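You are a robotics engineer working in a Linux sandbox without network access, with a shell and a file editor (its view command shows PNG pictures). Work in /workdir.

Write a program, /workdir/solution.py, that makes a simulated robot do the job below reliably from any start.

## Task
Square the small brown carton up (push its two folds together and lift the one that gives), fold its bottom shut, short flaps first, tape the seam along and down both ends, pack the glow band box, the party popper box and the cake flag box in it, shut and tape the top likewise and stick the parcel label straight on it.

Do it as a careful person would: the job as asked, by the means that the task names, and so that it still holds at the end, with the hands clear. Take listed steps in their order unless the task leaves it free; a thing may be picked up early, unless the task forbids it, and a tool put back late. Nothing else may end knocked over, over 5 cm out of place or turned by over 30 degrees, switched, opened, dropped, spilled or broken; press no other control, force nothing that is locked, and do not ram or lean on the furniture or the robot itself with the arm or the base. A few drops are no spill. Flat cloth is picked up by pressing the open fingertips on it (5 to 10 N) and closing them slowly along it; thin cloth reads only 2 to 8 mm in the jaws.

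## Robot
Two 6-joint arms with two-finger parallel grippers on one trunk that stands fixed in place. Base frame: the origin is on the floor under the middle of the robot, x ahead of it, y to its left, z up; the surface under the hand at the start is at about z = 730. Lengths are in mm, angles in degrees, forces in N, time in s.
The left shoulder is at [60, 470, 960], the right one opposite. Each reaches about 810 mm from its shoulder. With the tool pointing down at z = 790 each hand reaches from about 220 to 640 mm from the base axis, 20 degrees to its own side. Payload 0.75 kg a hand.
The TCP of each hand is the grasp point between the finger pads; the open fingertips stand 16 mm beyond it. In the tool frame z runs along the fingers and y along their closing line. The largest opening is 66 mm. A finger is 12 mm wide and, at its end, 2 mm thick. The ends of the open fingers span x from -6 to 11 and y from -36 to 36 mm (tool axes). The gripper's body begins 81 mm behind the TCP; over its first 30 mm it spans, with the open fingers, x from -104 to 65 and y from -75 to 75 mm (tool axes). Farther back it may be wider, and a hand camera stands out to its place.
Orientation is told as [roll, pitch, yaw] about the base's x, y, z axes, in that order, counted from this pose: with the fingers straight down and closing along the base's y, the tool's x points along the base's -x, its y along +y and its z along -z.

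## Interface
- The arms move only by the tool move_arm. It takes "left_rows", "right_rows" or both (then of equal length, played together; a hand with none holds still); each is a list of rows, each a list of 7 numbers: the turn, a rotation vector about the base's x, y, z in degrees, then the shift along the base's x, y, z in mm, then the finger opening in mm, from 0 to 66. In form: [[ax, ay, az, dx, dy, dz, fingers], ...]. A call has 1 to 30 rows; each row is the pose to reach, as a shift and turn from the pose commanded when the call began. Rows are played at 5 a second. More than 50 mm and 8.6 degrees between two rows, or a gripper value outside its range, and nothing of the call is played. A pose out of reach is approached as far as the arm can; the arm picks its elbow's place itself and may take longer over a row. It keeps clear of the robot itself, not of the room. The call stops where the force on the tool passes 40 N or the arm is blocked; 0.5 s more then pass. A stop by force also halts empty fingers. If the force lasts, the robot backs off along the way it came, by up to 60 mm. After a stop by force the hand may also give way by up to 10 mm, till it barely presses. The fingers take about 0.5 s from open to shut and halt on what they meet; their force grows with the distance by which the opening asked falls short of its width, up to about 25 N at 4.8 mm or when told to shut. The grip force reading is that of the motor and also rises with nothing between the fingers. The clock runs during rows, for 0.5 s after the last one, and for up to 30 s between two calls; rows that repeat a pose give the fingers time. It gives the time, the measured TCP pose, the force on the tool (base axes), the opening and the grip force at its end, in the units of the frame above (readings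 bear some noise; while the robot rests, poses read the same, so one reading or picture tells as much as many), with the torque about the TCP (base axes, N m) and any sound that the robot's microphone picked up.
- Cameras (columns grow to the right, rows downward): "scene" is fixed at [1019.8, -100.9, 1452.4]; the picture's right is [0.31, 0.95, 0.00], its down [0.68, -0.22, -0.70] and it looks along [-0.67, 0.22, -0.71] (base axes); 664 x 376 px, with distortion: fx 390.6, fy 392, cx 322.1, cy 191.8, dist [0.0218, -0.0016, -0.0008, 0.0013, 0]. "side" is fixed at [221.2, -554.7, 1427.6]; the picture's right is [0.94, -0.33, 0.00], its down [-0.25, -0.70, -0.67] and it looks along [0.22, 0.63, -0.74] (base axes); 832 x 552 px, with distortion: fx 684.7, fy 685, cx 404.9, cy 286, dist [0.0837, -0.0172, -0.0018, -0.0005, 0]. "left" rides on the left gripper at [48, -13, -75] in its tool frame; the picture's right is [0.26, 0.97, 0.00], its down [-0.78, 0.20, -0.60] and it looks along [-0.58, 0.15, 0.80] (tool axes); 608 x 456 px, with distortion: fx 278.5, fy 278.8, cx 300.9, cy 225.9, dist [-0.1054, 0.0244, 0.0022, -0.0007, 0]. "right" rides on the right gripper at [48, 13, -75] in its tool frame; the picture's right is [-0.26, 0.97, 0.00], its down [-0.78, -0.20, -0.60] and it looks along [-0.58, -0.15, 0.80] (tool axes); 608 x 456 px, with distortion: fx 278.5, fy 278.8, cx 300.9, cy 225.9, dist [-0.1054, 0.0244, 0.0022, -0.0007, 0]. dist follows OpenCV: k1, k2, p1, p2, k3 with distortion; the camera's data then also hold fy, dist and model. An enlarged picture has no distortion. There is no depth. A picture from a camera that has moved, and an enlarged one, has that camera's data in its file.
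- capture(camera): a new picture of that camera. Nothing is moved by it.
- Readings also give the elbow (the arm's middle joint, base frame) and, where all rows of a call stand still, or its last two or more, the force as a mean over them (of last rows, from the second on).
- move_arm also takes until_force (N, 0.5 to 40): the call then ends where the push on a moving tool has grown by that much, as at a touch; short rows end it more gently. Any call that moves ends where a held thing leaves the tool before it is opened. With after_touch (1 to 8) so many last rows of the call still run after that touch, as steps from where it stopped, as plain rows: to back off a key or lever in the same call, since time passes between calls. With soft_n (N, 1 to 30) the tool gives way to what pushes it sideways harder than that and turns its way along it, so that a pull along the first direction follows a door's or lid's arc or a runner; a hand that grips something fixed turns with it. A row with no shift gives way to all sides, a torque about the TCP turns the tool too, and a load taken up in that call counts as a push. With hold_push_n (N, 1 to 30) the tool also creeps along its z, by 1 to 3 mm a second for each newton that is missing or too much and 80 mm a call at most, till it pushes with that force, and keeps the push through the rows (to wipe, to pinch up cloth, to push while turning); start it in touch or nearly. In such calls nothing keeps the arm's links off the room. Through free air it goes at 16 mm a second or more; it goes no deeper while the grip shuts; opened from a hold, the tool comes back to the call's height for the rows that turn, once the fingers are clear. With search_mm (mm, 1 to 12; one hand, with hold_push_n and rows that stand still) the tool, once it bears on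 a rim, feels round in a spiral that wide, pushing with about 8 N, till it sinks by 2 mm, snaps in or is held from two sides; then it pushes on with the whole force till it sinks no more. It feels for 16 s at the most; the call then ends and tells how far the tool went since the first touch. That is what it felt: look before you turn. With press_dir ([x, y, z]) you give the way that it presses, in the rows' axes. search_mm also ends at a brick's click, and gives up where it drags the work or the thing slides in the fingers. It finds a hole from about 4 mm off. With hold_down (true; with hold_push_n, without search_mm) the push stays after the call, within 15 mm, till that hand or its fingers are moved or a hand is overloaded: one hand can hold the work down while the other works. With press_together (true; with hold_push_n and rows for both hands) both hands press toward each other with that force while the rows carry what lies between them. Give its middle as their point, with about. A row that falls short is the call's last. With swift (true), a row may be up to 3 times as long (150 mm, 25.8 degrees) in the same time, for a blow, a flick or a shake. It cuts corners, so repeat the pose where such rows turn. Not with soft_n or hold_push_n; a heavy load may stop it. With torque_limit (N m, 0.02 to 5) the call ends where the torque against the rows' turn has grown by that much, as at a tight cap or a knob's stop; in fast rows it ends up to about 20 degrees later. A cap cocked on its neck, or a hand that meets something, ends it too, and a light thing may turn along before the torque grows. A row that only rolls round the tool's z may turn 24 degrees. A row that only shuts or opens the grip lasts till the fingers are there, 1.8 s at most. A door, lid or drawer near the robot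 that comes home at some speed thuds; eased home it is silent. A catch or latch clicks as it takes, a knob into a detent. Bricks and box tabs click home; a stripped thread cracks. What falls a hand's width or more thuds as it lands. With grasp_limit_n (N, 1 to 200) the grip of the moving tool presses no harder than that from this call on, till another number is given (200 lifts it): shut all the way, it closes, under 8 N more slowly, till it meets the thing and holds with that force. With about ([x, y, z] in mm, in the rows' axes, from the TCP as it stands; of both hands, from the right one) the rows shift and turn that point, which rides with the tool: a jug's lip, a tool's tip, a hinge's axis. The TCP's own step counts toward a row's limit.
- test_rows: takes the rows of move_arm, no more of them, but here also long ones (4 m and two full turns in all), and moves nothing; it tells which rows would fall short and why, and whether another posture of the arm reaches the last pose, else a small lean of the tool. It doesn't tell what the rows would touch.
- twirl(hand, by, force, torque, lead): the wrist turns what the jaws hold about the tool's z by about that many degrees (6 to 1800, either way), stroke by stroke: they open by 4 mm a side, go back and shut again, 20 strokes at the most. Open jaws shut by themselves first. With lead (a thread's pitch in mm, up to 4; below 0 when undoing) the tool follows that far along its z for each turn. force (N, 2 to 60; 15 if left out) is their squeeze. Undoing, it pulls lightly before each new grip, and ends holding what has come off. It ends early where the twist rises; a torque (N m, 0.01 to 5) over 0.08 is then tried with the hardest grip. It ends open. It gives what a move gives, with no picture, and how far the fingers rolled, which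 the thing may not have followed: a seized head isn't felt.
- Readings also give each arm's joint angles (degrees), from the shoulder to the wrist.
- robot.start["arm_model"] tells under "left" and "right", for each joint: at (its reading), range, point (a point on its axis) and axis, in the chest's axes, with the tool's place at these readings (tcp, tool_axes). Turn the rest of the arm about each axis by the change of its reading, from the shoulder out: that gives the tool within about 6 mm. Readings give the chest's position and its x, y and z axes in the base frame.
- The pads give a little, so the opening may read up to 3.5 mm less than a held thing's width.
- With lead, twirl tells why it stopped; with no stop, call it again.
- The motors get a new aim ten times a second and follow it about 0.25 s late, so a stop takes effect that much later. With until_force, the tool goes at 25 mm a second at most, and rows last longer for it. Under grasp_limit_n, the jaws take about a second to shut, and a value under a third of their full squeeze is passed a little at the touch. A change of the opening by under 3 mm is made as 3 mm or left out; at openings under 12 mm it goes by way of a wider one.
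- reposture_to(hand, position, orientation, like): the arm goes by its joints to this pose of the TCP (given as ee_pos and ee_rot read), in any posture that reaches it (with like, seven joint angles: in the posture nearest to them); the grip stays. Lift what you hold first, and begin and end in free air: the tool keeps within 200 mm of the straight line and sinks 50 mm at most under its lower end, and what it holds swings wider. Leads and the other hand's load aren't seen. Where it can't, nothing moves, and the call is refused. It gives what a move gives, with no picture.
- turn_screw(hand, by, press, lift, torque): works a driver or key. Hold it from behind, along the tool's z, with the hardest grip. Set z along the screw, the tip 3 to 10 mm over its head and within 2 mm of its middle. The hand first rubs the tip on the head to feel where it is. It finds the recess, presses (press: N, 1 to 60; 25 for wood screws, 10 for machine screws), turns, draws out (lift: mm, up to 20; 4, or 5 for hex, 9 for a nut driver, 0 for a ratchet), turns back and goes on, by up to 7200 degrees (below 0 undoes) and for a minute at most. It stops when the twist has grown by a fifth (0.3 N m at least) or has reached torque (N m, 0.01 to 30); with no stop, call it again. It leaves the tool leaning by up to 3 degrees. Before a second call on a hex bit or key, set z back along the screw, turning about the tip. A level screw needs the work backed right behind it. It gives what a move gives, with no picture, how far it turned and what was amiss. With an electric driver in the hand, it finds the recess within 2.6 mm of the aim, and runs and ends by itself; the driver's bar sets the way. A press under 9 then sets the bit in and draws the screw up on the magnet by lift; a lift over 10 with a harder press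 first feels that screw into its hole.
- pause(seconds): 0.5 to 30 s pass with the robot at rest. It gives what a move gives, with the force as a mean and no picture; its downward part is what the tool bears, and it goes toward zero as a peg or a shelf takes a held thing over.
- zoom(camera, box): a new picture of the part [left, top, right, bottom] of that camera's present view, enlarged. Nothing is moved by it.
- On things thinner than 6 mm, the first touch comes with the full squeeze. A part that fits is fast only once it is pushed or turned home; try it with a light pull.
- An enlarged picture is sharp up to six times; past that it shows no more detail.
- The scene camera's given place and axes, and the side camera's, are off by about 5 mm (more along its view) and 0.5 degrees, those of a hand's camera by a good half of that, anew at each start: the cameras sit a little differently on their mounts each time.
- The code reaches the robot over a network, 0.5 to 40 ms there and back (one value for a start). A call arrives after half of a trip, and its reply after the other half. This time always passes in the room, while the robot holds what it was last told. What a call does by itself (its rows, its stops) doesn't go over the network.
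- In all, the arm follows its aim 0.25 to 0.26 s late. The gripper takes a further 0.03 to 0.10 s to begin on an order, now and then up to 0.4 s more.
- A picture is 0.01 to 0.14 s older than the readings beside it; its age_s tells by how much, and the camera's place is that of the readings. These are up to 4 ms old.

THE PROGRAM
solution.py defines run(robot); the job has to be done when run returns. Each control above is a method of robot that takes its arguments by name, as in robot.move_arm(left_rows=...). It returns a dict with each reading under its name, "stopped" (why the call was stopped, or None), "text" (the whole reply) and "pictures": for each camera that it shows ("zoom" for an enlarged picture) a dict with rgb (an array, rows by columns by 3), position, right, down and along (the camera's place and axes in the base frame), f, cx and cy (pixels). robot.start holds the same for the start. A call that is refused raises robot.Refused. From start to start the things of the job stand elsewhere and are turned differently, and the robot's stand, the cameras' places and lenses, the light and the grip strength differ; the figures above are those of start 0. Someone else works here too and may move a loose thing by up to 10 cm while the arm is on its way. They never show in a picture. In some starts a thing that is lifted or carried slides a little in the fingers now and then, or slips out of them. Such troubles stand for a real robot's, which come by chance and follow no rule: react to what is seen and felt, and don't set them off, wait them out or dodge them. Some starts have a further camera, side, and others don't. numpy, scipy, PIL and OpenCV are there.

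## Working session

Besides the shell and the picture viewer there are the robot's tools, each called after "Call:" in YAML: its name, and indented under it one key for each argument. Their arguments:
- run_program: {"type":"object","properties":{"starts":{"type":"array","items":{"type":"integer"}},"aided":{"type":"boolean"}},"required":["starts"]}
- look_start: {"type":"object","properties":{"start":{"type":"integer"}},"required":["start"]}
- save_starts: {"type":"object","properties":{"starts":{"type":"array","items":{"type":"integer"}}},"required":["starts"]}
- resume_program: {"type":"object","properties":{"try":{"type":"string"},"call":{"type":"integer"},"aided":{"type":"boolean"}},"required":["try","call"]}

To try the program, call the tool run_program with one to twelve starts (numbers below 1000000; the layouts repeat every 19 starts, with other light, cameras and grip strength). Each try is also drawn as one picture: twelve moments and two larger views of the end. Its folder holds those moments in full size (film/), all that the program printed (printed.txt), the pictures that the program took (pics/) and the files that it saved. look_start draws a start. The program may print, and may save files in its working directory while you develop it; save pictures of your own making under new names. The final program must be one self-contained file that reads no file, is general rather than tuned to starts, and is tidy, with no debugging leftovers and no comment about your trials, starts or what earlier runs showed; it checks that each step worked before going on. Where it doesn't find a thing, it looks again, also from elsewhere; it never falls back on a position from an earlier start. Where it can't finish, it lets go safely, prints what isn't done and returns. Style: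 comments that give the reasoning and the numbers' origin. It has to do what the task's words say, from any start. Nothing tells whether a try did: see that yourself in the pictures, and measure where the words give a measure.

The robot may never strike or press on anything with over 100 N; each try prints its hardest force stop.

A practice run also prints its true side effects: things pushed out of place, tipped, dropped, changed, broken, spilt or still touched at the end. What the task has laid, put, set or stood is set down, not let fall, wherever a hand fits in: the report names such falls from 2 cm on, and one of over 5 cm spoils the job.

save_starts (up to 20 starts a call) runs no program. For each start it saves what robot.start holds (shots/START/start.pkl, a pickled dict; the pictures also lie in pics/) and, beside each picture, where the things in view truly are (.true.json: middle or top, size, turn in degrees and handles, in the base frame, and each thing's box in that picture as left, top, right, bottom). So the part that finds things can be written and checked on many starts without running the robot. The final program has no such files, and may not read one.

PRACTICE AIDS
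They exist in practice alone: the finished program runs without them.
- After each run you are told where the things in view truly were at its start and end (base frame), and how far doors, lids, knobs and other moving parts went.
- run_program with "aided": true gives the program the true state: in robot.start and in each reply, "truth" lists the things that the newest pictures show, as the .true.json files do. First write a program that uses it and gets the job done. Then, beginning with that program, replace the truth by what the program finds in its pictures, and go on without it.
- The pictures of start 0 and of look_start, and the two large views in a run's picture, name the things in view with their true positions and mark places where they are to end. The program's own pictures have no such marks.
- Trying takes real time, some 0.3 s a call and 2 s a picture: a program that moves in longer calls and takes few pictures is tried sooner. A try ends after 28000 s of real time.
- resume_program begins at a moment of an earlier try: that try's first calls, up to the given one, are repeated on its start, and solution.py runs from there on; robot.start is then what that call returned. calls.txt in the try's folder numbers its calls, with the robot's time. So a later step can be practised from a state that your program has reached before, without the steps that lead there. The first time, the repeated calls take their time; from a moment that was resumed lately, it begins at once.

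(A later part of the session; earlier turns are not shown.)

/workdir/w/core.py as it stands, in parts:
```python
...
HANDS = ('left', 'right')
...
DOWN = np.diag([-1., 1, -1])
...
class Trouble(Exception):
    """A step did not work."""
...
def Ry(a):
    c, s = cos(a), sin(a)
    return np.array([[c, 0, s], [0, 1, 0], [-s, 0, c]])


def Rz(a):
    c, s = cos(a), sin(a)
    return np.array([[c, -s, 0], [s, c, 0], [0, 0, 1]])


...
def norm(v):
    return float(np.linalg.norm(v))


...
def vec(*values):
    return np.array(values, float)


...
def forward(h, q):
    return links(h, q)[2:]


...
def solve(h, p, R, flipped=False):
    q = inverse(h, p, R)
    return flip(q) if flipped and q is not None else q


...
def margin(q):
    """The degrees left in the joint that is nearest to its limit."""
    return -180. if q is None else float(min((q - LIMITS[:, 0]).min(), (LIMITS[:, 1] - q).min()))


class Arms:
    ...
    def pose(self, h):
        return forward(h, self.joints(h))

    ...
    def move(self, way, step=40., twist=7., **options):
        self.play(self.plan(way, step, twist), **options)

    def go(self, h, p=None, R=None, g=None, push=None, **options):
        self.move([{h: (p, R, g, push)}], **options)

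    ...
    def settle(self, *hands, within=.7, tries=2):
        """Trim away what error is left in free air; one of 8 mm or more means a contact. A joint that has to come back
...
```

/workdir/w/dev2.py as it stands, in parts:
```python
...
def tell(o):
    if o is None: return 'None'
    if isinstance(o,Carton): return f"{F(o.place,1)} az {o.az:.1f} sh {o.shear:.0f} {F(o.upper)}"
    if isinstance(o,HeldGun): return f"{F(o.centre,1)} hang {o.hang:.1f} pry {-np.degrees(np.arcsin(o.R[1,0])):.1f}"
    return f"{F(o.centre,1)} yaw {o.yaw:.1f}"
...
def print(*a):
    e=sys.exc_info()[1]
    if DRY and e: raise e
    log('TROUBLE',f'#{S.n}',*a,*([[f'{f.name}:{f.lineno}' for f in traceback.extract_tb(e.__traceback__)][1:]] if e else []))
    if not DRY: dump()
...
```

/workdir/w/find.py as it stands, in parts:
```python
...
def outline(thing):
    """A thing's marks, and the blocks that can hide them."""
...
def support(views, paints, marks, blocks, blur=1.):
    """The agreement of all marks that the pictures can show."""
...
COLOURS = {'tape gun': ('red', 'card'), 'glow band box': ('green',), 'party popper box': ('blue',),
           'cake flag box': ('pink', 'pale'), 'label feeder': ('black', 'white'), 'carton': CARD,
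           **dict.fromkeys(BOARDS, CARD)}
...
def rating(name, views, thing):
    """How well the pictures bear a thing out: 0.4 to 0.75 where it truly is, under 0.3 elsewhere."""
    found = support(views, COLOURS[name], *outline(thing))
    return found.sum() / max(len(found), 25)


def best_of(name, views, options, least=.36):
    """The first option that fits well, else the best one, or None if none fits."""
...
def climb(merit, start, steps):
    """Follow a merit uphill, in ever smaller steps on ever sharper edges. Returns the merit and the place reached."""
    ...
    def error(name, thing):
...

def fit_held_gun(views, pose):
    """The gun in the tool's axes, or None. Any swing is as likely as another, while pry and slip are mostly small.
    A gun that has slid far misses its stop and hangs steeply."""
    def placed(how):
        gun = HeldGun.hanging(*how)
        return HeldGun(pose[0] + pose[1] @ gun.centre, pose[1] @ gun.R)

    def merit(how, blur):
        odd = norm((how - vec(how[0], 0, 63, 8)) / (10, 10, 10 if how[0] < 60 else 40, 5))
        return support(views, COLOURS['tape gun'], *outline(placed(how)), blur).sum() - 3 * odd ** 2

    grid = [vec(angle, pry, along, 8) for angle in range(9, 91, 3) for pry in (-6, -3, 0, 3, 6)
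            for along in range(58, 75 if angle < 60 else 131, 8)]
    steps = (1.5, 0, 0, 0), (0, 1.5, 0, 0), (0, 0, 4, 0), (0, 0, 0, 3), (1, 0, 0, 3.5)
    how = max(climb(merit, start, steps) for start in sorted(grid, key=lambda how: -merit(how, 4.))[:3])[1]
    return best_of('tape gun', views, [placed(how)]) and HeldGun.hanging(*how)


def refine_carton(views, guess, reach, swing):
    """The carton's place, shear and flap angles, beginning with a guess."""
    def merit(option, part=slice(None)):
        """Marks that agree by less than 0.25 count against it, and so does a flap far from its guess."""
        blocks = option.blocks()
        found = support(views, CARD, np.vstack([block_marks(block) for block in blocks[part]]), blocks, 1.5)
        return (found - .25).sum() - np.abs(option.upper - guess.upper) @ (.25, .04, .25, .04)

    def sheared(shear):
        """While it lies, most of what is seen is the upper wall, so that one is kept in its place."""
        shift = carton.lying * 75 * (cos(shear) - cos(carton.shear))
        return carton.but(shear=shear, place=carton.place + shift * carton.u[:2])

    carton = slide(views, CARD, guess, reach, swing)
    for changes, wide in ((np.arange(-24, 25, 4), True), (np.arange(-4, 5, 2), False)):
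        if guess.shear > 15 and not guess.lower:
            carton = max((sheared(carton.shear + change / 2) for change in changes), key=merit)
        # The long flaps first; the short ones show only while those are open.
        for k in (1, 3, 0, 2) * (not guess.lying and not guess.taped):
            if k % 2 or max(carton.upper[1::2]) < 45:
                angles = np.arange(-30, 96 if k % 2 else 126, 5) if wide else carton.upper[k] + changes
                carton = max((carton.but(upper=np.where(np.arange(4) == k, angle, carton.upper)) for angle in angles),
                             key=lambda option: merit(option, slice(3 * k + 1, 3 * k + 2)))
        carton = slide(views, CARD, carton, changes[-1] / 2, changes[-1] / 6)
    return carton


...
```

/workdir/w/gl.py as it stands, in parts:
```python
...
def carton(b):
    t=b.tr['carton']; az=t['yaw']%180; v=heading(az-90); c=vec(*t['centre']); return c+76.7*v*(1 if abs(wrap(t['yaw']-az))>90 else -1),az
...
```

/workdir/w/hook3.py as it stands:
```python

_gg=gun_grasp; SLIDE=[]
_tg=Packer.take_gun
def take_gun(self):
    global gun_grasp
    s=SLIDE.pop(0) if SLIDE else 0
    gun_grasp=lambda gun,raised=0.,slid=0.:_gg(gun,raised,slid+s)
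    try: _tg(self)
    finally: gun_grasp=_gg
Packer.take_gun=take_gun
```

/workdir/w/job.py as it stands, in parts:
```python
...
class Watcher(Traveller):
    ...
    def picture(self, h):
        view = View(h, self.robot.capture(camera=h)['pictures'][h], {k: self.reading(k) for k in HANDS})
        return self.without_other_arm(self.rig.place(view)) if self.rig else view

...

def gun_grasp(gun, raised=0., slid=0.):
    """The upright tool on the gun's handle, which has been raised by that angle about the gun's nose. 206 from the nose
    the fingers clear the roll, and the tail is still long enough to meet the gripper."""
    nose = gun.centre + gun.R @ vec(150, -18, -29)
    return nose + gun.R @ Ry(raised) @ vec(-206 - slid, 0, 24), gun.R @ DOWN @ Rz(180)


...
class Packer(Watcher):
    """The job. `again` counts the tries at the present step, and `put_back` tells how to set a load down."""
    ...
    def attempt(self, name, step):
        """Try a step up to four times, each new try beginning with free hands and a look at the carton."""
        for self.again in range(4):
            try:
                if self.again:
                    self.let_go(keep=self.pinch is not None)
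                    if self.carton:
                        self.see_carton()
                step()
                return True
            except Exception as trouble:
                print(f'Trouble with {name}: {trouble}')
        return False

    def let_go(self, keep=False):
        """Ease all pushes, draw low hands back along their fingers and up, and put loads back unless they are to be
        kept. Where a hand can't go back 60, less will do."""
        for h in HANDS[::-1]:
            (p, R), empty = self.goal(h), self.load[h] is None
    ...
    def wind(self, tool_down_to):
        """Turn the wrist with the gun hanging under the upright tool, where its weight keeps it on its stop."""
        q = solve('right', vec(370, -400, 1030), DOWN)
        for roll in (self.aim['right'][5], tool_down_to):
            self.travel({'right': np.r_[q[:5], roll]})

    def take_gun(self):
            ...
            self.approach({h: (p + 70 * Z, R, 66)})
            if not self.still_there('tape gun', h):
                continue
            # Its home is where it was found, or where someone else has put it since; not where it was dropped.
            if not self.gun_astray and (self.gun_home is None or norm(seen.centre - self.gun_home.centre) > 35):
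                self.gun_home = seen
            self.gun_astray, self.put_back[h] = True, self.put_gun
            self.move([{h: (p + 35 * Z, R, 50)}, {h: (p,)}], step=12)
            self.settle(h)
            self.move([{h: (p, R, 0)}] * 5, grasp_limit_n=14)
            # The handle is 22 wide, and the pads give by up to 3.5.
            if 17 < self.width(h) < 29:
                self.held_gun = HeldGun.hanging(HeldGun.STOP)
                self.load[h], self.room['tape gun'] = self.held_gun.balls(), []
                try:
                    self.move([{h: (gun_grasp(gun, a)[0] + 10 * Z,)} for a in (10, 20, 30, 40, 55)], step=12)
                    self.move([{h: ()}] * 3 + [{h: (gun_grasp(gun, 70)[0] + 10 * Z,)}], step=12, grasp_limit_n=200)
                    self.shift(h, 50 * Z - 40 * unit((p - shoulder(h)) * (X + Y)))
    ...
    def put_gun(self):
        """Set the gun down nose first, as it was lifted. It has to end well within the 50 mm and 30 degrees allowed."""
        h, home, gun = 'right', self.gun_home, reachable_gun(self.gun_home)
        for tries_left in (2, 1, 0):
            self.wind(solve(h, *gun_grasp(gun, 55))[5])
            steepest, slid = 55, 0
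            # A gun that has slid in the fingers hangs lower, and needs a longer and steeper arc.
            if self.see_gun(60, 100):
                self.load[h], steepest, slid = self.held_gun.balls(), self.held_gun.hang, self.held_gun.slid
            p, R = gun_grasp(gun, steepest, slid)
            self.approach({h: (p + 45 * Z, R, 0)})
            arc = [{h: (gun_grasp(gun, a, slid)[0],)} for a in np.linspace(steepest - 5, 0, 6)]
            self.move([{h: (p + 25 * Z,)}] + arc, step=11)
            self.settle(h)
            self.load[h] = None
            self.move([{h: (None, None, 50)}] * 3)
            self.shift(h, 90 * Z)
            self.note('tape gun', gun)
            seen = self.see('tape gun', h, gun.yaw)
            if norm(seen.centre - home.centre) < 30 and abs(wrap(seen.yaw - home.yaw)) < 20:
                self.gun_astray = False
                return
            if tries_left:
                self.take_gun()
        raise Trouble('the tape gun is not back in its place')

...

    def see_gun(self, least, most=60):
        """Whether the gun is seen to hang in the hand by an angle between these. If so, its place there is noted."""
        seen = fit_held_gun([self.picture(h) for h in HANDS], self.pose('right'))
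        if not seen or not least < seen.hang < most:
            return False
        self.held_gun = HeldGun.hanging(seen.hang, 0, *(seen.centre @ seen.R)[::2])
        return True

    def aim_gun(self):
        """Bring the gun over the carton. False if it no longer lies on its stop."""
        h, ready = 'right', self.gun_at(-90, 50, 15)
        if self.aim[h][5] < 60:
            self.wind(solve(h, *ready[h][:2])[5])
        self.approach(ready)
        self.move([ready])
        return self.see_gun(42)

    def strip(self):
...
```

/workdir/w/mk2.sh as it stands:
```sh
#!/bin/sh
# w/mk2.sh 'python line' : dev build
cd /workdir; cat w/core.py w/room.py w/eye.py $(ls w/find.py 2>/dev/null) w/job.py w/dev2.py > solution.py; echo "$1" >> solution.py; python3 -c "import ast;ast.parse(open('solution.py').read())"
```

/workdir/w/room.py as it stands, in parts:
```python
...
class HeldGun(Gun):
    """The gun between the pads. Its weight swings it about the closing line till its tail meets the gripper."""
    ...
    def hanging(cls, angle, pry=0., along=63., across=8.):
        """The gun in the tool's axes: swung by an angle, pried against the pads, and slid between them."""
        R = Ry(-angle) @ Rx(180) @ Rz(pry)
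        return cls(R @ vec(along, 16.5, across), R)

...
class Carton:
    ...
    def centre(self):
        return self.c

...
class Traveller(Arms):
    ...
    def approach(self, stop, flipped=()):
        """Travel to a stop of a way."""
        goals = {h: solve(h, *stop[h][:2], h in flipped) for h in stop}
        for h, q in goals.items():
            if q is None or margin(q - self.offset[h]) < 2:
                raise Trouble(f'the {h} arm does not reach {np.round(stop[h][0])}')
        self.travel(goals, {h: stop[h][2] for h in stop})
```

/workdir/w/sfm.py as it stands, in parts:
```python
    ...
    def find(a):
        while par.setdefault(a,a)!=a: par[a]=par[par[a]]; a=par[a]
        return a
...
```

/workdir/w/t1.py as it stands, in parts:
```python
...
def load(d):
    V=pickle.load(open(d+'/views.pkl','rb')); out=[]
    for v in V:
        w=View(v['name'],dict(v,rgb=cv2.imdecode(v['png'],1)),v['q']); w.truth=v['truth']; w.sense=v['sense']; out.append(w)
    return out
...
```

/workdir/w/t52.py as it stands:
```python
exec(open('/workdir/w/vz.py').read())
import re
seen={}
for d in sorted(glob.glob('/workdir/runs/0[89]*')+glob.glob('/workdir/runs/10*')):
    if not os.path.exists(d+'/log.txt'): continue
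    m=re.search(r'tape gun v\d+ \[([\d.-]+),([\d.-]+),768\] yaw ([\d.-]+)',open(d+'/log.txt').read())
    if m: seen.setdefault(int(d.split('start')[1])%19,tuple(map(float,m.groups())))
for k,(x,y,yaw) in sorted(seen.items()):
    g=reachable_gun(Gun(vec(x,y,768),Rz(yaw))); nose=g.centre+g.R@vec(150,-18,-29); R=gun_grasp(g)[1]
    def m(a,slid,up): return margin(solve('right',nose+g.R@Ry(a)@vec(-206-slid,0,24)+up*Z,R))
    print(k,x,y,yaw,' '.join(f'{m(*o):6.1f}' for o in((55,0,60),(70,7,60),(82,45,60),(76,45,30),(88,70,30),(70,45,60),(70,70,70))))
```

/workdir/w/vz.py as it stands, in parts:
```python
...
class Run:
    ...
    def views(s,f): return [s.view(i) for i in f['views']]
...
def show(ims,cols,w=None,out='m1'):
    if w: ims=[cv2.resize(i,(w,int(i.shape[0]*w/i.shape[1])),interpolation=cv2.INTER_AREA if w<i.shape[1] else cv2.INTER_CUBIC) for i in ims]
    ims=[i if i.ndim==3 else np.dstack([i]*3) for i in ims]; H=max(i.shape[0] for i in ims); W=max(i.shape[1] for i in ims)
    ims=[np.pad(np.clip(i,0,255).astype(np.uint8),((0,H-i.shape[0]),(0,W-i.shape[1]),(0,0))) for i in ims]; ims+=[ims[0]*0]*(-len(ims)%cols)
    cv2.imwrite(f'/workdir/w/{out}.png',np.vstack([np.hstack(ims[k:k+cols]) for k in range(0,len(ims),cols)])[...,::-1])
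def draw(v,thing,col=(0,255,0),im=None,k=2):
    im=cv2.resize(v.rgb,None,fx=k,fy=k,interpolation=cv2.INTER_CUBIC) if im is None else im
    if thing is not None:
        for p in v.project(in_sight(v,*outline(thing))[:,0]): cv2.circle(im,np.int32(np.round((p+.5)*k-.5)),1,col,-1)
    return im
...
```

```bash
cd /workdir && cat > w/t54.py <<'EOF'
exec(open('/workdir/w/vz.py').read())
ims=[]
for a in sys.argv[1:]:
    d,n=a.split(':'); r=Run(d); f=[f for f in r.fits if f['kind']=='fit_held_gun' and f['call']==int(n)][0]
    vs=r.views(f); g=f['true']; W=HeldGun(f['pose'][0]+f['pose'][1]@g.centre,f['pose'][1]@g.R)
    print(a,tell(g),g.centre@g.R,[round(rating('tape gun',[v],W),2) for v in vs],rating('tape gun',vs,W),len(outline(W)[0]))
    ims+=[draw(v,W,k=1) for v in vs]
show(ims,2)
EOF
python3 w/t54.py 111_start26:177 110_start26:226; grep -n "^def rating" -A16 w/find.py; grep -n "^def outline" -A42 w/find.py;  grep -n "^def support" -A22 w/find.py; sed -n '/def sink/,/def drawing_out/p' w/job.py
```

```text
111_start26:177 [28.6,-11.5,95.4] hang 85.2 pry -0.8 [97.25 12.89 20.49] [np.float64(0.17), np.float64(0.28)] 0.22479235876150855 242
110_start26:226 [52.2,-9.1,36.1] hang 47.5 pry -4.0 [61.11 13.39 14.07] [np.float64(0.49), np.float64(0.04)] 0.41965850423897527 242
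230:def rating(name, views, thing):
231-    """How well the pictures bear a thing out: 0.4 to 0.75 where it truly is, under 0.3 elsewhere."""
232-    found = support(views, COLOURS[name], *outline(thing))
233-    return found.sum() / max(len(found), 25)
234-
235-
236-def best_of(name, views, options, least=.36):
237-    """The first option that fits well, else the best one, or None if none fits."""
238-    best = None
239-    for thing in options:
240-        value = rating(name, views, thing)
241-        if value > least:
242-            best, least = thing, value
243-        if value > .47:
244-            break
245-    return best
246-
80:def outline(thing):
81-    """A thing's marks, and the blocks that can hide them."""
82-    if isinstance(thing, Gun):
83-        # The red handle, and the rims of the tape roll (radius 54, 48 wide) and of its red hub.
84-        handle = thing.part((-87.5, -16, 0), (131, 19, 28))
85-        rings = [ring_marks(thing, Gun.ROLL, radius, z) for radius, z in ((54, 24), (54, -24), (37.5, 25))]
86-        roll = [Block(thing.at(Gun.ROLL), thing.R @ Rz(a), (103, 28, 47)) for a in range(0, 180, 30)]
87-        # In the hand it is the nose that matters and shows: the roller and the tape's free end.
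88-        if isinstance(thing, HeldGun):
89-            tab = Block(thing.at((140.5, -33.5, 0)), thing.R @ Rz(-43.5), (26, .2, 48))
90-            roller = [ring_marks(thing, Gun.ROLLER, 12, z) for z in (24, -24)]
91-            return np.vstack([block_marks(tab)] * 2 + roller + rings), [handle, tab] + roll
92-        return np.vstack([block_marks(handle)] * 2 + rings), [handle] + roll
93-    blocks = thing.blocks()[:2] if isinstance(thing, Feeder) else thing.blocks()
94-    return np.vstack([block_marks(block) for block in blocks]), blocks
95-
96-
97-def in_sight(view, marks, blocks):
98-    """Those of the marks that face the camera with nothing in between."""
99-    rays = view.p - marks[:, 0]
100-    facing = np.einsum('nkj,nj->nk', marks[:, 2:], rays).max(1) > 0
101-    marks, rays = marks[facing], rays[facing]
102-    R, centre, half = (np.array([getattr(b, name) for b in blocks]) for name in ('R', 'centre', 'half'))
103-    start, step = (marks[:, 0] - centre[:, None]) @ R, rays @ R + 1e-9
104-    reach = np.abs(np.maximum(half - .1, .05)[:, None] / step)
105-    enter, leave = (-start / step - reach).max(2), (-start / step + reach).min(2)
106-    return marks[~((enter < leave) & (leave > 0) & (enter < 1)).any(0)]
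107-
108-
109-def agreement(view, paints, blur, points, tangents):
110-    """For points (..., n, 3) with tangents (n, 3): how well the picture has an edge there, from -1 to 1."""
111-    middle = points.reshape(-1, *tangents.shape).mean(0)
112-    along = view.project(middle + tangents) - view.project(middle)
113-    twice = 2 * atan2(along[:, 1], along[:, 0])
114-    found = sample(edges(view, paints, blur), view.project(points))
115-    return -found[..., 0] * cos(twice) - found[..., 1] * sin(twice)
116-
117-
118-def support(views, paints, marks, blocks, blur=1.):
119-    """The agreement of all marks that the pictures can show."""
120-    found = []
121-    for view in views:
122-        shown = in_sight(view, marks, blocks)
118:def support(views, paints, marks, blocks, blur=1.):
119-    """The agreement of all marks that the pictures can show."""
120-    found = []
121-    for view in views:
122-        shown = in_sight(view, marks, blocks)
123-        shown = shown[sample(view.free, view.project(shown[:, 0])) > 0]
124-        found.append(agreement(view, paints, blur, shown[:, 0], shown[:, 1]) if len(shown) else [])
125-    return np.concatenate(found)
126-
127-
128-def slide(views, paints, thing, reach, swing, axes=np.eye(3)):
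129-    """Shift a thing in the plane of the first two axes and turn it about the third till its edges fit best:
130-    first all over the given range on blurred edges, then ever nearer on sharper ones."""
131-    grain = np.median([norm(view.p - thing.centre) / view.focal[0] for view in views])
132-    for blur in (4., 2., 1., 1.):
133-        marks, blocks = outline(thing)
134-        radius = np.sqrt(((marks[:, 0] - thing.centre) ** 2).sum(1).mean())
135-        step = min(blur * grain, reach / 3)
136-        shifts = np.arange(-(reach // step), reach // step + 1) * step
137-        shifts = np.array([a * axes[:, 0] + b * axes[:, 1] for a in shifts for b in shifts])
138-        twist = min(np.degrees(step / radius), swing / 2)
139-        angles = np.arange(-(swing // twist), swing // twist + 1) * twist
140-        score = np.zeros((len(angles), len(shifts)))
    def sink(self, h, p):
        """Lower the tool to a place in short stages. False if it stays 4.5 too high: a finger has landed on
        something."""
        most = max(self.error(h)[2], 0) + 4.5 + 2 * self.again
        for left in (12, 6, 0):
            self.go(h, p + left * Z, step=8)
            if self.error(h)[2] > most:
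                return False
        return True

    def drawing_out(self, name, h, by):
```

View /workdir/w/m1.png

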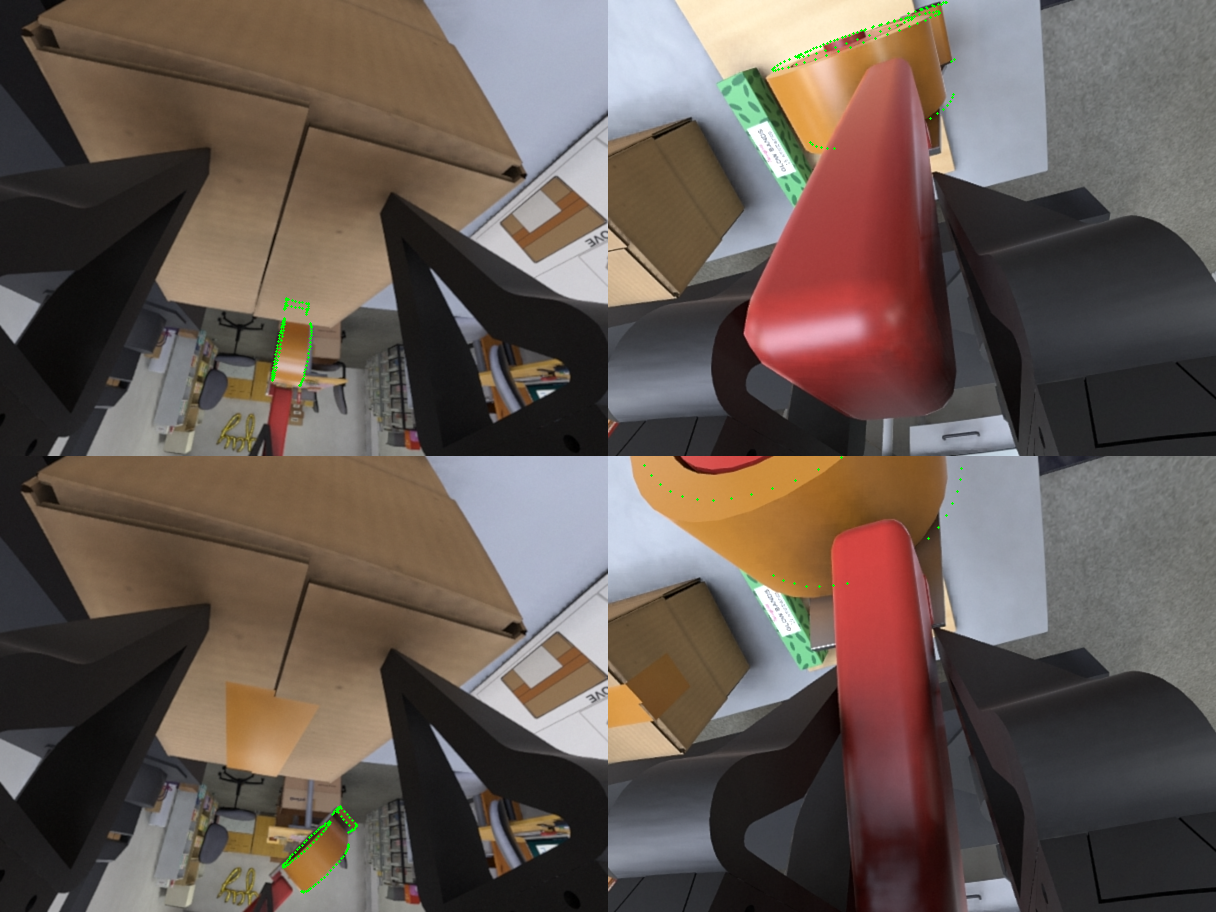

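```bash
cd /workdir && python3 - <<'EOF'
s=open('w/find.py').read()
old=s[s.index("def fit_held_gun"):s.index("def refine_carton")]
new='''def fit_held_gun(views, pose):
    """The gun in the tool's axes, or None. Any swing is as likely as another; pry and slip are rather small. Only if
    that doesn't fit, it is sought as a gun that has slid so far that it misses its stop."""
    def placed(how):
        gun = HeldGun.hanging(*how)
        return HeldGun(pose[0] + pose[1] @ gun.centre, pose[1] @ gun.R)

    def merit(how, blur):
        odd = norm((how - vec(how[0], 0, 63, 8)) / spread)
        return support(views, COLOURS['tape gun'], *outline(placed(how)), blur).sum() - 3 * odd ** 2

    steps = (1.5, 0, 0, 0), (0, 1.5, 0, 0), (0, 0, 4, 0), (0, 0, 0, 3), (1, 0, 0, 3.5)
    for angles, alongs, spread in ((range(9, 64, 3), (58, 66, 74), (10, 10, 10, 5)),
                                   (range(63, 115, 3), range(50, 131, 8), (10, 10, 40, 10))):
        grid = [vec(angle, pry, along, 8) for angle in angles for pry in (-6, -3, 0, 3, 6) for along in alongs]
        how = max(climb(merit, start, steps) for start in sorted(grid, key=lambda how: -merit(how, 4.))[:3])[1]
        if best_of('tape gun', views, [placed(how)]):
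            return HeldGun.hanging(*how)
    return None


'''
open('w/find.py','w').write(s.replace(old,new))
s=open('w/job.py').read()
def rep(a,b):
    global s
    assert s.count(a)==1,(s.count(a),a); s=s.replace(a,b)
rep('''def gun_grasp(gun, raised=0., slid=0.):
    """The upright tool on the gun's handle, which has been raised by that angle about the gun's nose. 206 from the nose
    the fingers clear the roll, and the tail is still long enough to meet the gripper."""''','''def gun_grasp(gun, raised=0., slid=0., tilt=0.):
    """The tool on the gun's handle, which has been raised by that angle about the gun's nose. 206 from the nose the
    fingers clear the roll, and the tail is still long enough to meet the gripper."""''')
rep("vec(-206 - slid, 0, 24), gun.R @ DOWN @ Rz(180)","vec(-206 - slid, 0, 24), gun.R @ Ry(-tilt) @ DOWN @ Rz(180)")
rep(s[s.index("            self.wind(solve(h, *gun_grasp(gun, 55))[5])"):s.index("            self.settle(h)\n            self.load[h] = None")],
'''            if self.again:
                self.aim_gun()
            self.wind(solve(h, *gun_grasp(gun, 55))[5])
            # A gun that has slid past its stop may hang plumb. Its arc is longer and begins right over the nose, which
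            # the hand reaches only if it leans forward.
            steepest, slid, tilt = (88, self.held_gun.slid, 30) if self.held_gun.hang > 60 else (55, 0, 0)
            (p, R), *arc = (gun_grasp(gun, k * steepest, slid, k * tilt) for k in np.linspace(1, 0, 12))
            self.approach({h: (p + 60 * Z, R, 0)})
            self.go(h, p + 25 * Z, step=11)
            # Under the gun's weight the hand comes to rest below its goal, unless the nose has landed.
            if self.error(h)[2] > 4 + 3 * self.again:
                raise Trouble('the tape gun hangs lower than it should')
            self.move([{h: pose} for pose in arc], step=11)
''')
rep(s[s.index("    def see_gun(self, least, most=60):"):s.index("    def aim_gun(self):")],
'''    def see_gun(self, least):
        """Whether the gun is seen to hang in the hand by at least that angle. If so, its place there is noted."""
        seen = fit_held_gun([self.picture(h) for h in HANDS], self.pose('right'))
        if not seen or seen.hang < least:
            return False
        self.held_gun = HeldGun.hanging(seen.hang, 0, *(seen.centre @ seen.R)[::2])
        return True

''')
rep('''"""Bring the gun over the carton. False if it no longer lies on its stop."""''','''"""Bring the gun over the carton, where both cameras see it well. False if it is not on its stop."""''')
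rep("        return self.see_gun(42)\n","        return self.see_gun(42) and self.held_gun.hang < 60\n")
open('w/job.py','w').write(s)
s=open('w/t52.py').read()
s=s[:s.index("    def m(")]+'''    def m(steep,slid,tilt):
        arc=[gun_grasp(g,k*steep,slid,k*tilt) for k in np.linspace(1,0,12)]; arc=[(arc[0][0]+60*Z,arc[0][1])]+arc
        qs=[solve('right',*a) for a in arc]; return min(margin(q) for q in qs)
    print(k,x,y,yaw,' '.join(f'{m(*o):6.1f}' for o in((55,0,0),(88,-10,30),(88,45,30),(88,70,30),(88,45,20),(88,70,20))))
'''
open('w/t52.py','w').write(s)
EOF
python3 w/t52.py; sed -n '/def put_gun/,/def gun_at/p' w/job.py; sed -n '/def aim_gun/,/def strip/p' w/job.py; grep -h "put_gun" runs/109*/trace.txt runs/097*/trace.txt | head -3
```

```text
0 452.5 -374.3 -4.7    9.1   12.2   10.6    9.9    8.0    7.5
1 465.2 -402.7 -8.0    8.3   11.1    9.6    9.0    7.1    6.7
2 419.9 -359.0 -97.7   41.2   41.8   34.7   30.5   37.0   32.5
3 394.7 -374.0 7.2    8.9   12.9   11.1   10.4    8.1    7.8
4 357.3 -365.7 0.1    8.8   13.2   11.3   10.6    8.2    7.8
5 380.6 -346.1 2.4    8.8   12.8   11.0   10.3    8.1    7.7
6 330.1 -366.6 -81.4   43.7   42.9   43.1   38.8   43.2   38.7
7 404.6 -339.5 1.2    9.8   13.7   11.9   11.2    8.9    8.5
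8 388.7 -362.3 -104.2   43.9   41.3   31.6   27.3   34.9   30.4
9 398.2 -337.0 3.8    8.1   11.6   10.0    9.3    7.3    7.0
10 347.1 -392.4 -10.5   14.1   20.2   17.5   16.5   13.2   12.7
11 463.2 -496.2 0.1    7.5   10.2    8.8    8.2    6.4    6.0
12 407.2 -358.3 -6.3   13.8   18.8   16.5   15.6   12.7   12.3
13 430.1 -354.1 -0.2    8.3   11.5    9.9    9.2    7.3    6.9
14 397.9 -372.9 1.3    7.5   11.1    9.5    8.9    6.9    6.5
15 372.0 -351.4 -85.4   47.1   47.6   40.4   36.2   41.2   36.7
16 394.5 -387.0 -4.0    8.1   11.9   10.2    9.5    7.4    7.1
17 406.2 -340.7 -2.0   12.4   17.0   14.9   14.0   11.4   10.9
18 424.0 -383.9 -0.0    8.8   12.4   10.7   10.0    7.9    7.6
    def put_gun(self):
        """Set the gun down nose first, as it was lifted. It has to end well within the 50 mm and 30 degrees allowed."""
        h, home, gun = 'right', self.gun_home, reachable_gun(self.gun_home)
        for tries_left in (2, 1, 0):
            if self.again:
                self.aim_gun()
            self.wind(solve(h, *gun_grasp(gun, 55))[5])
            # A gun that has slid past its stop may hang plumb. Its arc is longer and begins right over the nose, which
            # the hand reaches only if it leans forward.
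            steepest, slid, tilt = (88, self.held_gun.slid, 30) if self.held_gun.hang > 60 else (55, 0, 0)
            (p, R), *arc = (gun_grasp(gun, k * steepest, slid, k * tilt) for k in np.linspace(1, 0, 12))
            self.approach({h: (p + 60 * Z, R, 0)})
            self.go(h, p + 25 * Z, step=11)
            # Under the gun's weight the hand comes to rest below its goal, unless the nose has landed.
            if self.error(h)[2] > 4 + 3 * self.again:
                raise Trouble('the tape gun hangs lower than it should')
            self.move([{h: pose} for pose in arc], step=11)
            self.settle(h)
            self.load[h] = None
            self.move([{h: (None, None, 50)}] * 3)
            self.shift(h, 90 * Z)
            self.note('tape gun', gun)
            seen = self.see('tape gun', h, gun.yaw)
            if norm(seen.centre - home.centre) < 30 and abs(wrap(seen.yaw - home.yaw)) < 20:
                self.gun_astray = False
                return
            if tries_left:
                self.take_gun()
        raise Trouble('the tape gun is not back in its place')

    def tape_half(self):
        """Tape the right half of the seam and that end wall, while the left hand holds the flaps down with 20 N."""
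        if norm(self.carton.place - SPOT[:2]) > 40 or abs(self.carton.az - 84) > 10:
            self.let_go()
            self.see_carton()
            self.shove(SPOT, 84 - self.carton.az)
        carton = self.carton
        if not self.push['left'].any():
            self.arrive(hold_stop(carton, 65))
            self.move([hold_stop(carton, 12), hold_stop(carton, 0, 5), hold_stop(carton, 0, 20)], step=6)
            self.note('carton', carton.but(upper=(90, 90, 90, 90)))
        # Each strip gets a fresh grip, as a failed one may have moved the gun in the hand.
        for _ in range(3):
            self.take_gun()
            laid = self.aim_gun() and self.strip()
            self.put_gun()
            if laid:
                break
        self.go('left', self.goal('left')[0] + 3 * Z, push=0 * Z, step=6)
        self.shift('left', 70 * Z)
        tape = tape_along(self.see_carton(), self.carton)
        # Places 7 to 11 lie on the right half of the top, and 12 and 13 on the end wall below it.
        if tape[8:12].all():
            self.note('carton', self.carton.but(upper=(90, 90, 90, 90), taped=True))
        if not tape[7:14].all():
            raise Trouble('the tape has not stuck all the way')

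    def gun_at(self, along, up, slope, force=0 * Z, az=None, aside=0.):
    def aim_gun(self):
        """Bring the gun over the carton, where both cameras see it well. False if it is not on its stop."""
        h, ready = 'right', self.gun_at(-90, 50, 15)
        if self.aim[h][5] < 60:
            self.wind(solve(h, *ready[h][:2])[5])
        self.approach(ready)
        self.move([ready])
        return self.see_gun(42) and self.held_gun.hang < 60

    def strip(self):
#189 put_gun:1824 r p=[348,-300,764] e=[-1.3,-2.7,0.9] F=[-8,-8,12] w=21.7 
#192 put_gun:1826 r p=[351,-292,759] e=[1.3,4.8,-3.7] F=[-5,-3,4] w=49.8 
#193 put_gun:1828 r p=[351,-292,853] e=[1.6,5,-0.4] F=[-1,-0,-6] w=49.8 
```

```bash
cd /workdir && python3 - <<'EOF'
s=open('w/job.py').read()
a="""            if self.again:
                self.aim_gun()
"""
assert s.count(a)==1
s=s.replace(a,"""            # After a trouble, make sure that the gun has not slid since it was last seen.
            if self.again and self.held_gun.hang < 60:
                self.aim_gun()
""")
open('w/job.py','w').write(s)
EOF
cat >> w/hook3.py <<'EOF'
FOOL=[]; _sg=Packer.see_gun
def see_gun(self,least):
    if FOOL and FOOL.pop(0): return False
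    return _sg(self,least)
Packer.see_gun=see_gun
EOF
w/mk2.sh "$(cat w/hook3.py)
UNTIL=6; SLIDE[:]=[35,55,40]; FOOL[:]=[0,0,1]"
```

```text
(no output)
```

Call:
resume_program:
  try: "109_start26"
  call: 151
  aided: true

```text
start 26: the program ran to its end; ended at 864 s after 198 calls; force stops 0; side effects: ship gun board was pushed out of place; picture: runs/112_start26/film.png
truly, at the start (base frame, mm): small brown carton middle [380.0, 105.0, 732.0], turned -90.0 degrees; glow band box middle [350.0, -225.0, 757.0], turned 0.0 degrees; small brown carton inside top [335.0, 105.0, 808.0], turned -90.0 degrees; party popper box middle [360.0, 335.0, 760.0], turned -90.0 degrees; cake flag box middle [275.0, 335.0, 755.0], turned -90.0 degrees; parcel label middle [475.0, 335.0, 814.0], turned -90.0 degrees; order board middle [400.0, 335.0, 734.0], turned -90.0 degrees; label feeder middle [501.0, 335.0, 776.0], turned -90.0 degrees; small brown carton back bottom flap middle [291.0, -45.0, 741.0], turned to 0.0 degrees (shut 90.0, open 0.0); small brown carton back wall middle [380.0, -45.0, 741.0], turned to 178.0 degrees (shut 90.0, open 0.0); small brown carton right bottom flap middle [295.0, -80.0, 734.0], turned to -0.0 degrees (shut 90.0, open 0.0); small brown carton left wall middle [380.0, 140.0, 738.0], turned to 2.0 degrees (shut 90.0, open 0.0); small brown carton left bottom flap middle [295.0, 140.0, 738.0], turned to 0.0 degrees (shut 90.0, open 0.0); small brown carton front bottom flap middle [291.0, 105.0, 732.0], turned to 0.0 degrees (shut 90.0, open 0.0); yellow birthday t-shirt middle [350.0, 619.0, 758.0], its own corners (two of the hem, then the upper outer ends) [[287.0, 637.0, 732.0], [316.0, 550.0, 732.0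], [346.0, 523.0, 731.0], [306.0, 701.0, 731.0]], the middle of its top edge [450.0, 598.0, 732.0], 20% lying open; small brown carton left top flap middle [465.0, 140.0, 738.0], turned to 0.0 degrees (shut 90.0, open 0.0)
truly, at the end (base frame, mm): small brown carton middle [283.0, 18.0, 856.0], turned -97.0 degrees; glow band box middle [305.0, -207.0, 757.0], turned -5.0 degrees; small brown carton inside top [359.0, 8.0, 901.0], turned -97.0 degrees; party popper box middle [360.0, 335.0, 760.0], turned -90.0 degrees; cake flag box middle [275.0, 335.0, 755.0], turned -90.0 degrees; parcel label middle [475.0, 335.0, 814.0], turned -90.0 degrees; small brown carton left bottom flap middle [367.0, 78.0, 904.0], turned to 88.7 degrees (shut 90.0, open 0.0); small brown carton front bottom flap middle [314.0, 14.0, 930.0], turned to 53.1 degrees (shut 90.0, open 0.0); small brown carton back bottom flap middle [405.0, -4.0, 930.0], turned to 52.9 degrees (shut 90.0, open 0.0); small brown carton left wall middle [374.0, 116.0, 856.0], turned to 87.7 degrees (shut 90.0, open 0.0); red tape gun middle [408.0, -345.0, 768.0], turned 1.0 degrees; small brown carton right bottom flap middle [351.0, -68.0, 904.0], turned to 88.7 degrees (shut 90.0, open 0.0); small brown carton back wall middle [435.0, -8.0, 856.0], turned to 92.3 degrees (shut 90.0, open 0.0); tape gun board middle [356.0, -302.0, 734.0], turned -96.0 degrees; small brown carton left top flap middle [374.0, 116.0, 772.0], turned to -0.0 degrees (shut 90.0, open 0.0); small brown carton right wall middle [345.0, -106.0, 856.0], turned to 87.7 degrees (shut 90.0, open 0.0)
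truly, parts that move: small brown carton back bottom flap turns from 90 (shut) to 0 (open) degrees: 0 at the start, 0 to 90.3 on the way, 52.9 at the end; small brown carton back wall turns from 90 (shut) to 0 (open) degrees: 178 at the start, 92.3 to 178 on the way, 92.3 at the end; small brown carton right bottom flap turns from 90 (shut) to 0 (open) degrees: -0 at the start, -0 to 90 on the way, 88.7 at the end; small brown carton left wall turns from 90 (shut) to 0 (open) degrees: 2 at the start, 2 to 87.7 on the way, 87.7 at the end; small brown carton left bottom flap turns from 90 (shut) to 0 (open) degrees: 0 at the start, 0 to 90 on the way, 88.7 at the end; small brown carton front bottom flap turns from 90 (shut) to 0 (open) degrees: 0 at the start, 0 to 90.3 on the way, 53.1 at the end; small brown carton left top flap turns from 90 (shut) to 0 (open) degrees: 0 at the start, 0 to 0 on the way, -0 at the end; small brown carton front top flap turns from 90 (shut) to 0 (open) degrees: 0.6 at the start, 0.1 to 0.8 on the way, 0.3 at the end
```

```bash
cd /workdir && cut -c1-200 runs/112_start26/log.txt; grep "put_gun" runs/112_start26/trace.txt | cut -c1-120
```

```text
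resumed /workdir/runs/111_start26/keys.pkl 5 0.0
== 5 taping the bottom at call 151, 0s 90 MB
#154 tape gun v1 [404.9,-339.4,768] yaw 1.2 r0.75 | true None 
#171 held_gun v4 [33.8,-14.6,95.2] hang 80.9 pry -1.1 r0.48 | true [32.9,-13.6,91.2] hang 80.3 pry -1.9 9s
#186 tape gun v5 [414.4,-337.5,768] yaw 1.4 r0.76 | true None 
#189 tape gun v6 [414.5,-337.2,768] yaw 1.7 r0.76 | true None 
#206 held_gun v9 [33.1,-5.9,113.4] hang 84.5 pry -5.2 r0.51 | true [31.4,-5,111.4] hang 82.9 pry -6.3 9s
#221 tape gun v10 [411.6,-337.9,768] yaw 1.7 r0.79 | true None 
#224 tape gun v11 [411.8,-338.1,768] yaw 1.9 r0.76 | true None 
TROUBLE #245 Trouble with taping the bottom: the tape gun hangs lower than it should ['tape_half:2075', 'put_gun:2045']
#254 held_gun v14 None  | true [52,-4.3,86] hang 69.9 pry -5.7 8s
TROUBLE #260 Trouble with taping the bottom: the tape gun hangs lower than it should ['let_go:1658', 'put_gun:2045']
#269 held_gun v16 None  | true [4.7,-13.2,85.1] hang 100.6 pry -1.3 8s
TROUBLE #275 Trouble with taping the bottom: the tape gun hangs lower than it should ['let_go:1658', 'put_gun:2045']
#284 held_gun v18 None  | true [-9.1,-8.5,79.3] hang 111.3 pry -5.9 8s
TROUBLE #290 Trouble with taping the bottom: the tape gun hangs lower than it should ['let_go:1658', 'put_gun:2045']
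#299 held_gun v20 [3.5,-14.6,75.7] hang 98.1 pry -1.5 r0.50 | true [3.7,-12.9,76.7] hang 101.0 pry -2.6 8s
#314 tape gun v21 [466.5,-342.2,768] yaw 4.2 r0.71 | true None 
#317 tape gun v22 [466.8,-341.8,768] yaw 4.5 r0.77 | true None 
#334 held_gun v25 [49.8,-16.5,39] hang 49.5 pry -0.0 r0.61 | true [49.9,-17.1,37.7] hang 49.1 pry -0.0 3s
#348 tape gun v26 [404.4,-339.3,768] yaw 1.8 r0.78 | true None 
FAILED #349 Trouble('gave up') []
#177 put_gun:2042 r p=[569,-355,1002] e=[-1.4,-0.8,-4.9] F=[2,-0,0] w=21.8 
#179 put_gun:2046 r p=[316,-358,764] e=[3.1,0.9,1] F=[-5,-2,4] w=21.9 
#182 put_gun:2049 r p=[314,-358,763] e=[1,1.7,0.4] F=[-5,-0,3] w=49.8 
#183 put_gun:2050 r p=[314,-357,853] e=[0.6,1.8,-0.1] F=[-1,-0,-7] w=49.8 
#212 put_gun:2042 r p=[568,-353,1018] e=[-2.2,1.1,-5.1] F=[1,1,2] w=21.8 
#214 put_gun:2046 r p=[300,-359,763] e=[3.2,0.6,-0] F=[-7,-3,3] w=21.9 
#217 put_gun:2049 r p=[298,-360,763] e=[0.4,-0.4,-0.2] F=[-4,-1,4] w=49.8 
#218 put_gun:2050 r p=[297,-359,855] e=[0.1,0.6,1.9] F=[-1,0,-6] w=49.8 
#245 put_gun:2042 r p=[463,-349,972] e=[5.9,7.4,25.3] F=[6,9,37] w=31.9 
#260 put_gun:2042 r p=[464,-357,972] e=[7.3,-0.7,25.7] F=[4,1,28] w=24.8 
#275 put_gun:2042 r p=[464,-352,967] e=[6.9,4.5,20.6] F=[7,4,20] w=23.2 
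#290 put_gun:2042 r p=[463,-356,965] e=[6.7,0,18.7] F=[6,3,27] w=23.2 
#305 put_gun:2042 r p=[571,-354,978] e=[-1,-0.3,-3.5] F=[2,0,-0] w=21.8 
#307 put_gun:2046 r p=[340,-358,763] e=[1.5,0.7,0.1] F=[-7,-1,4] w=13.5 
#310 put_gun:2049 r p=[340,-355,763] e=[2.2,3.4,0.3] F=[-6,-2,3] w=50.5 
#311 put_gun:2050 r p=[340,-356,852] e=[1.7,2.6,-0.5] F=[-1,-0,-7] w=50.5 
#340 put_gun:2042 r p=[457,-357,945] e=[-0,-0.4,-2] F=[1,1,-0] w=21.8 
#341 put_gun:2046 r p=[351,-357,763] e=[2.1,1.2,0.5] F=[0,-1,4] w=21.9 
#344 put_gun:2049 r p=[347,-359,764] e=[-1.9,-0.7,0.7] F=[-2,-1,2] w=49.8 
#345 put_gun:2050 r p=[348,-359,853] e=[-1.3,0,0.4] F=[1,-0,-6] w=49.8 
```

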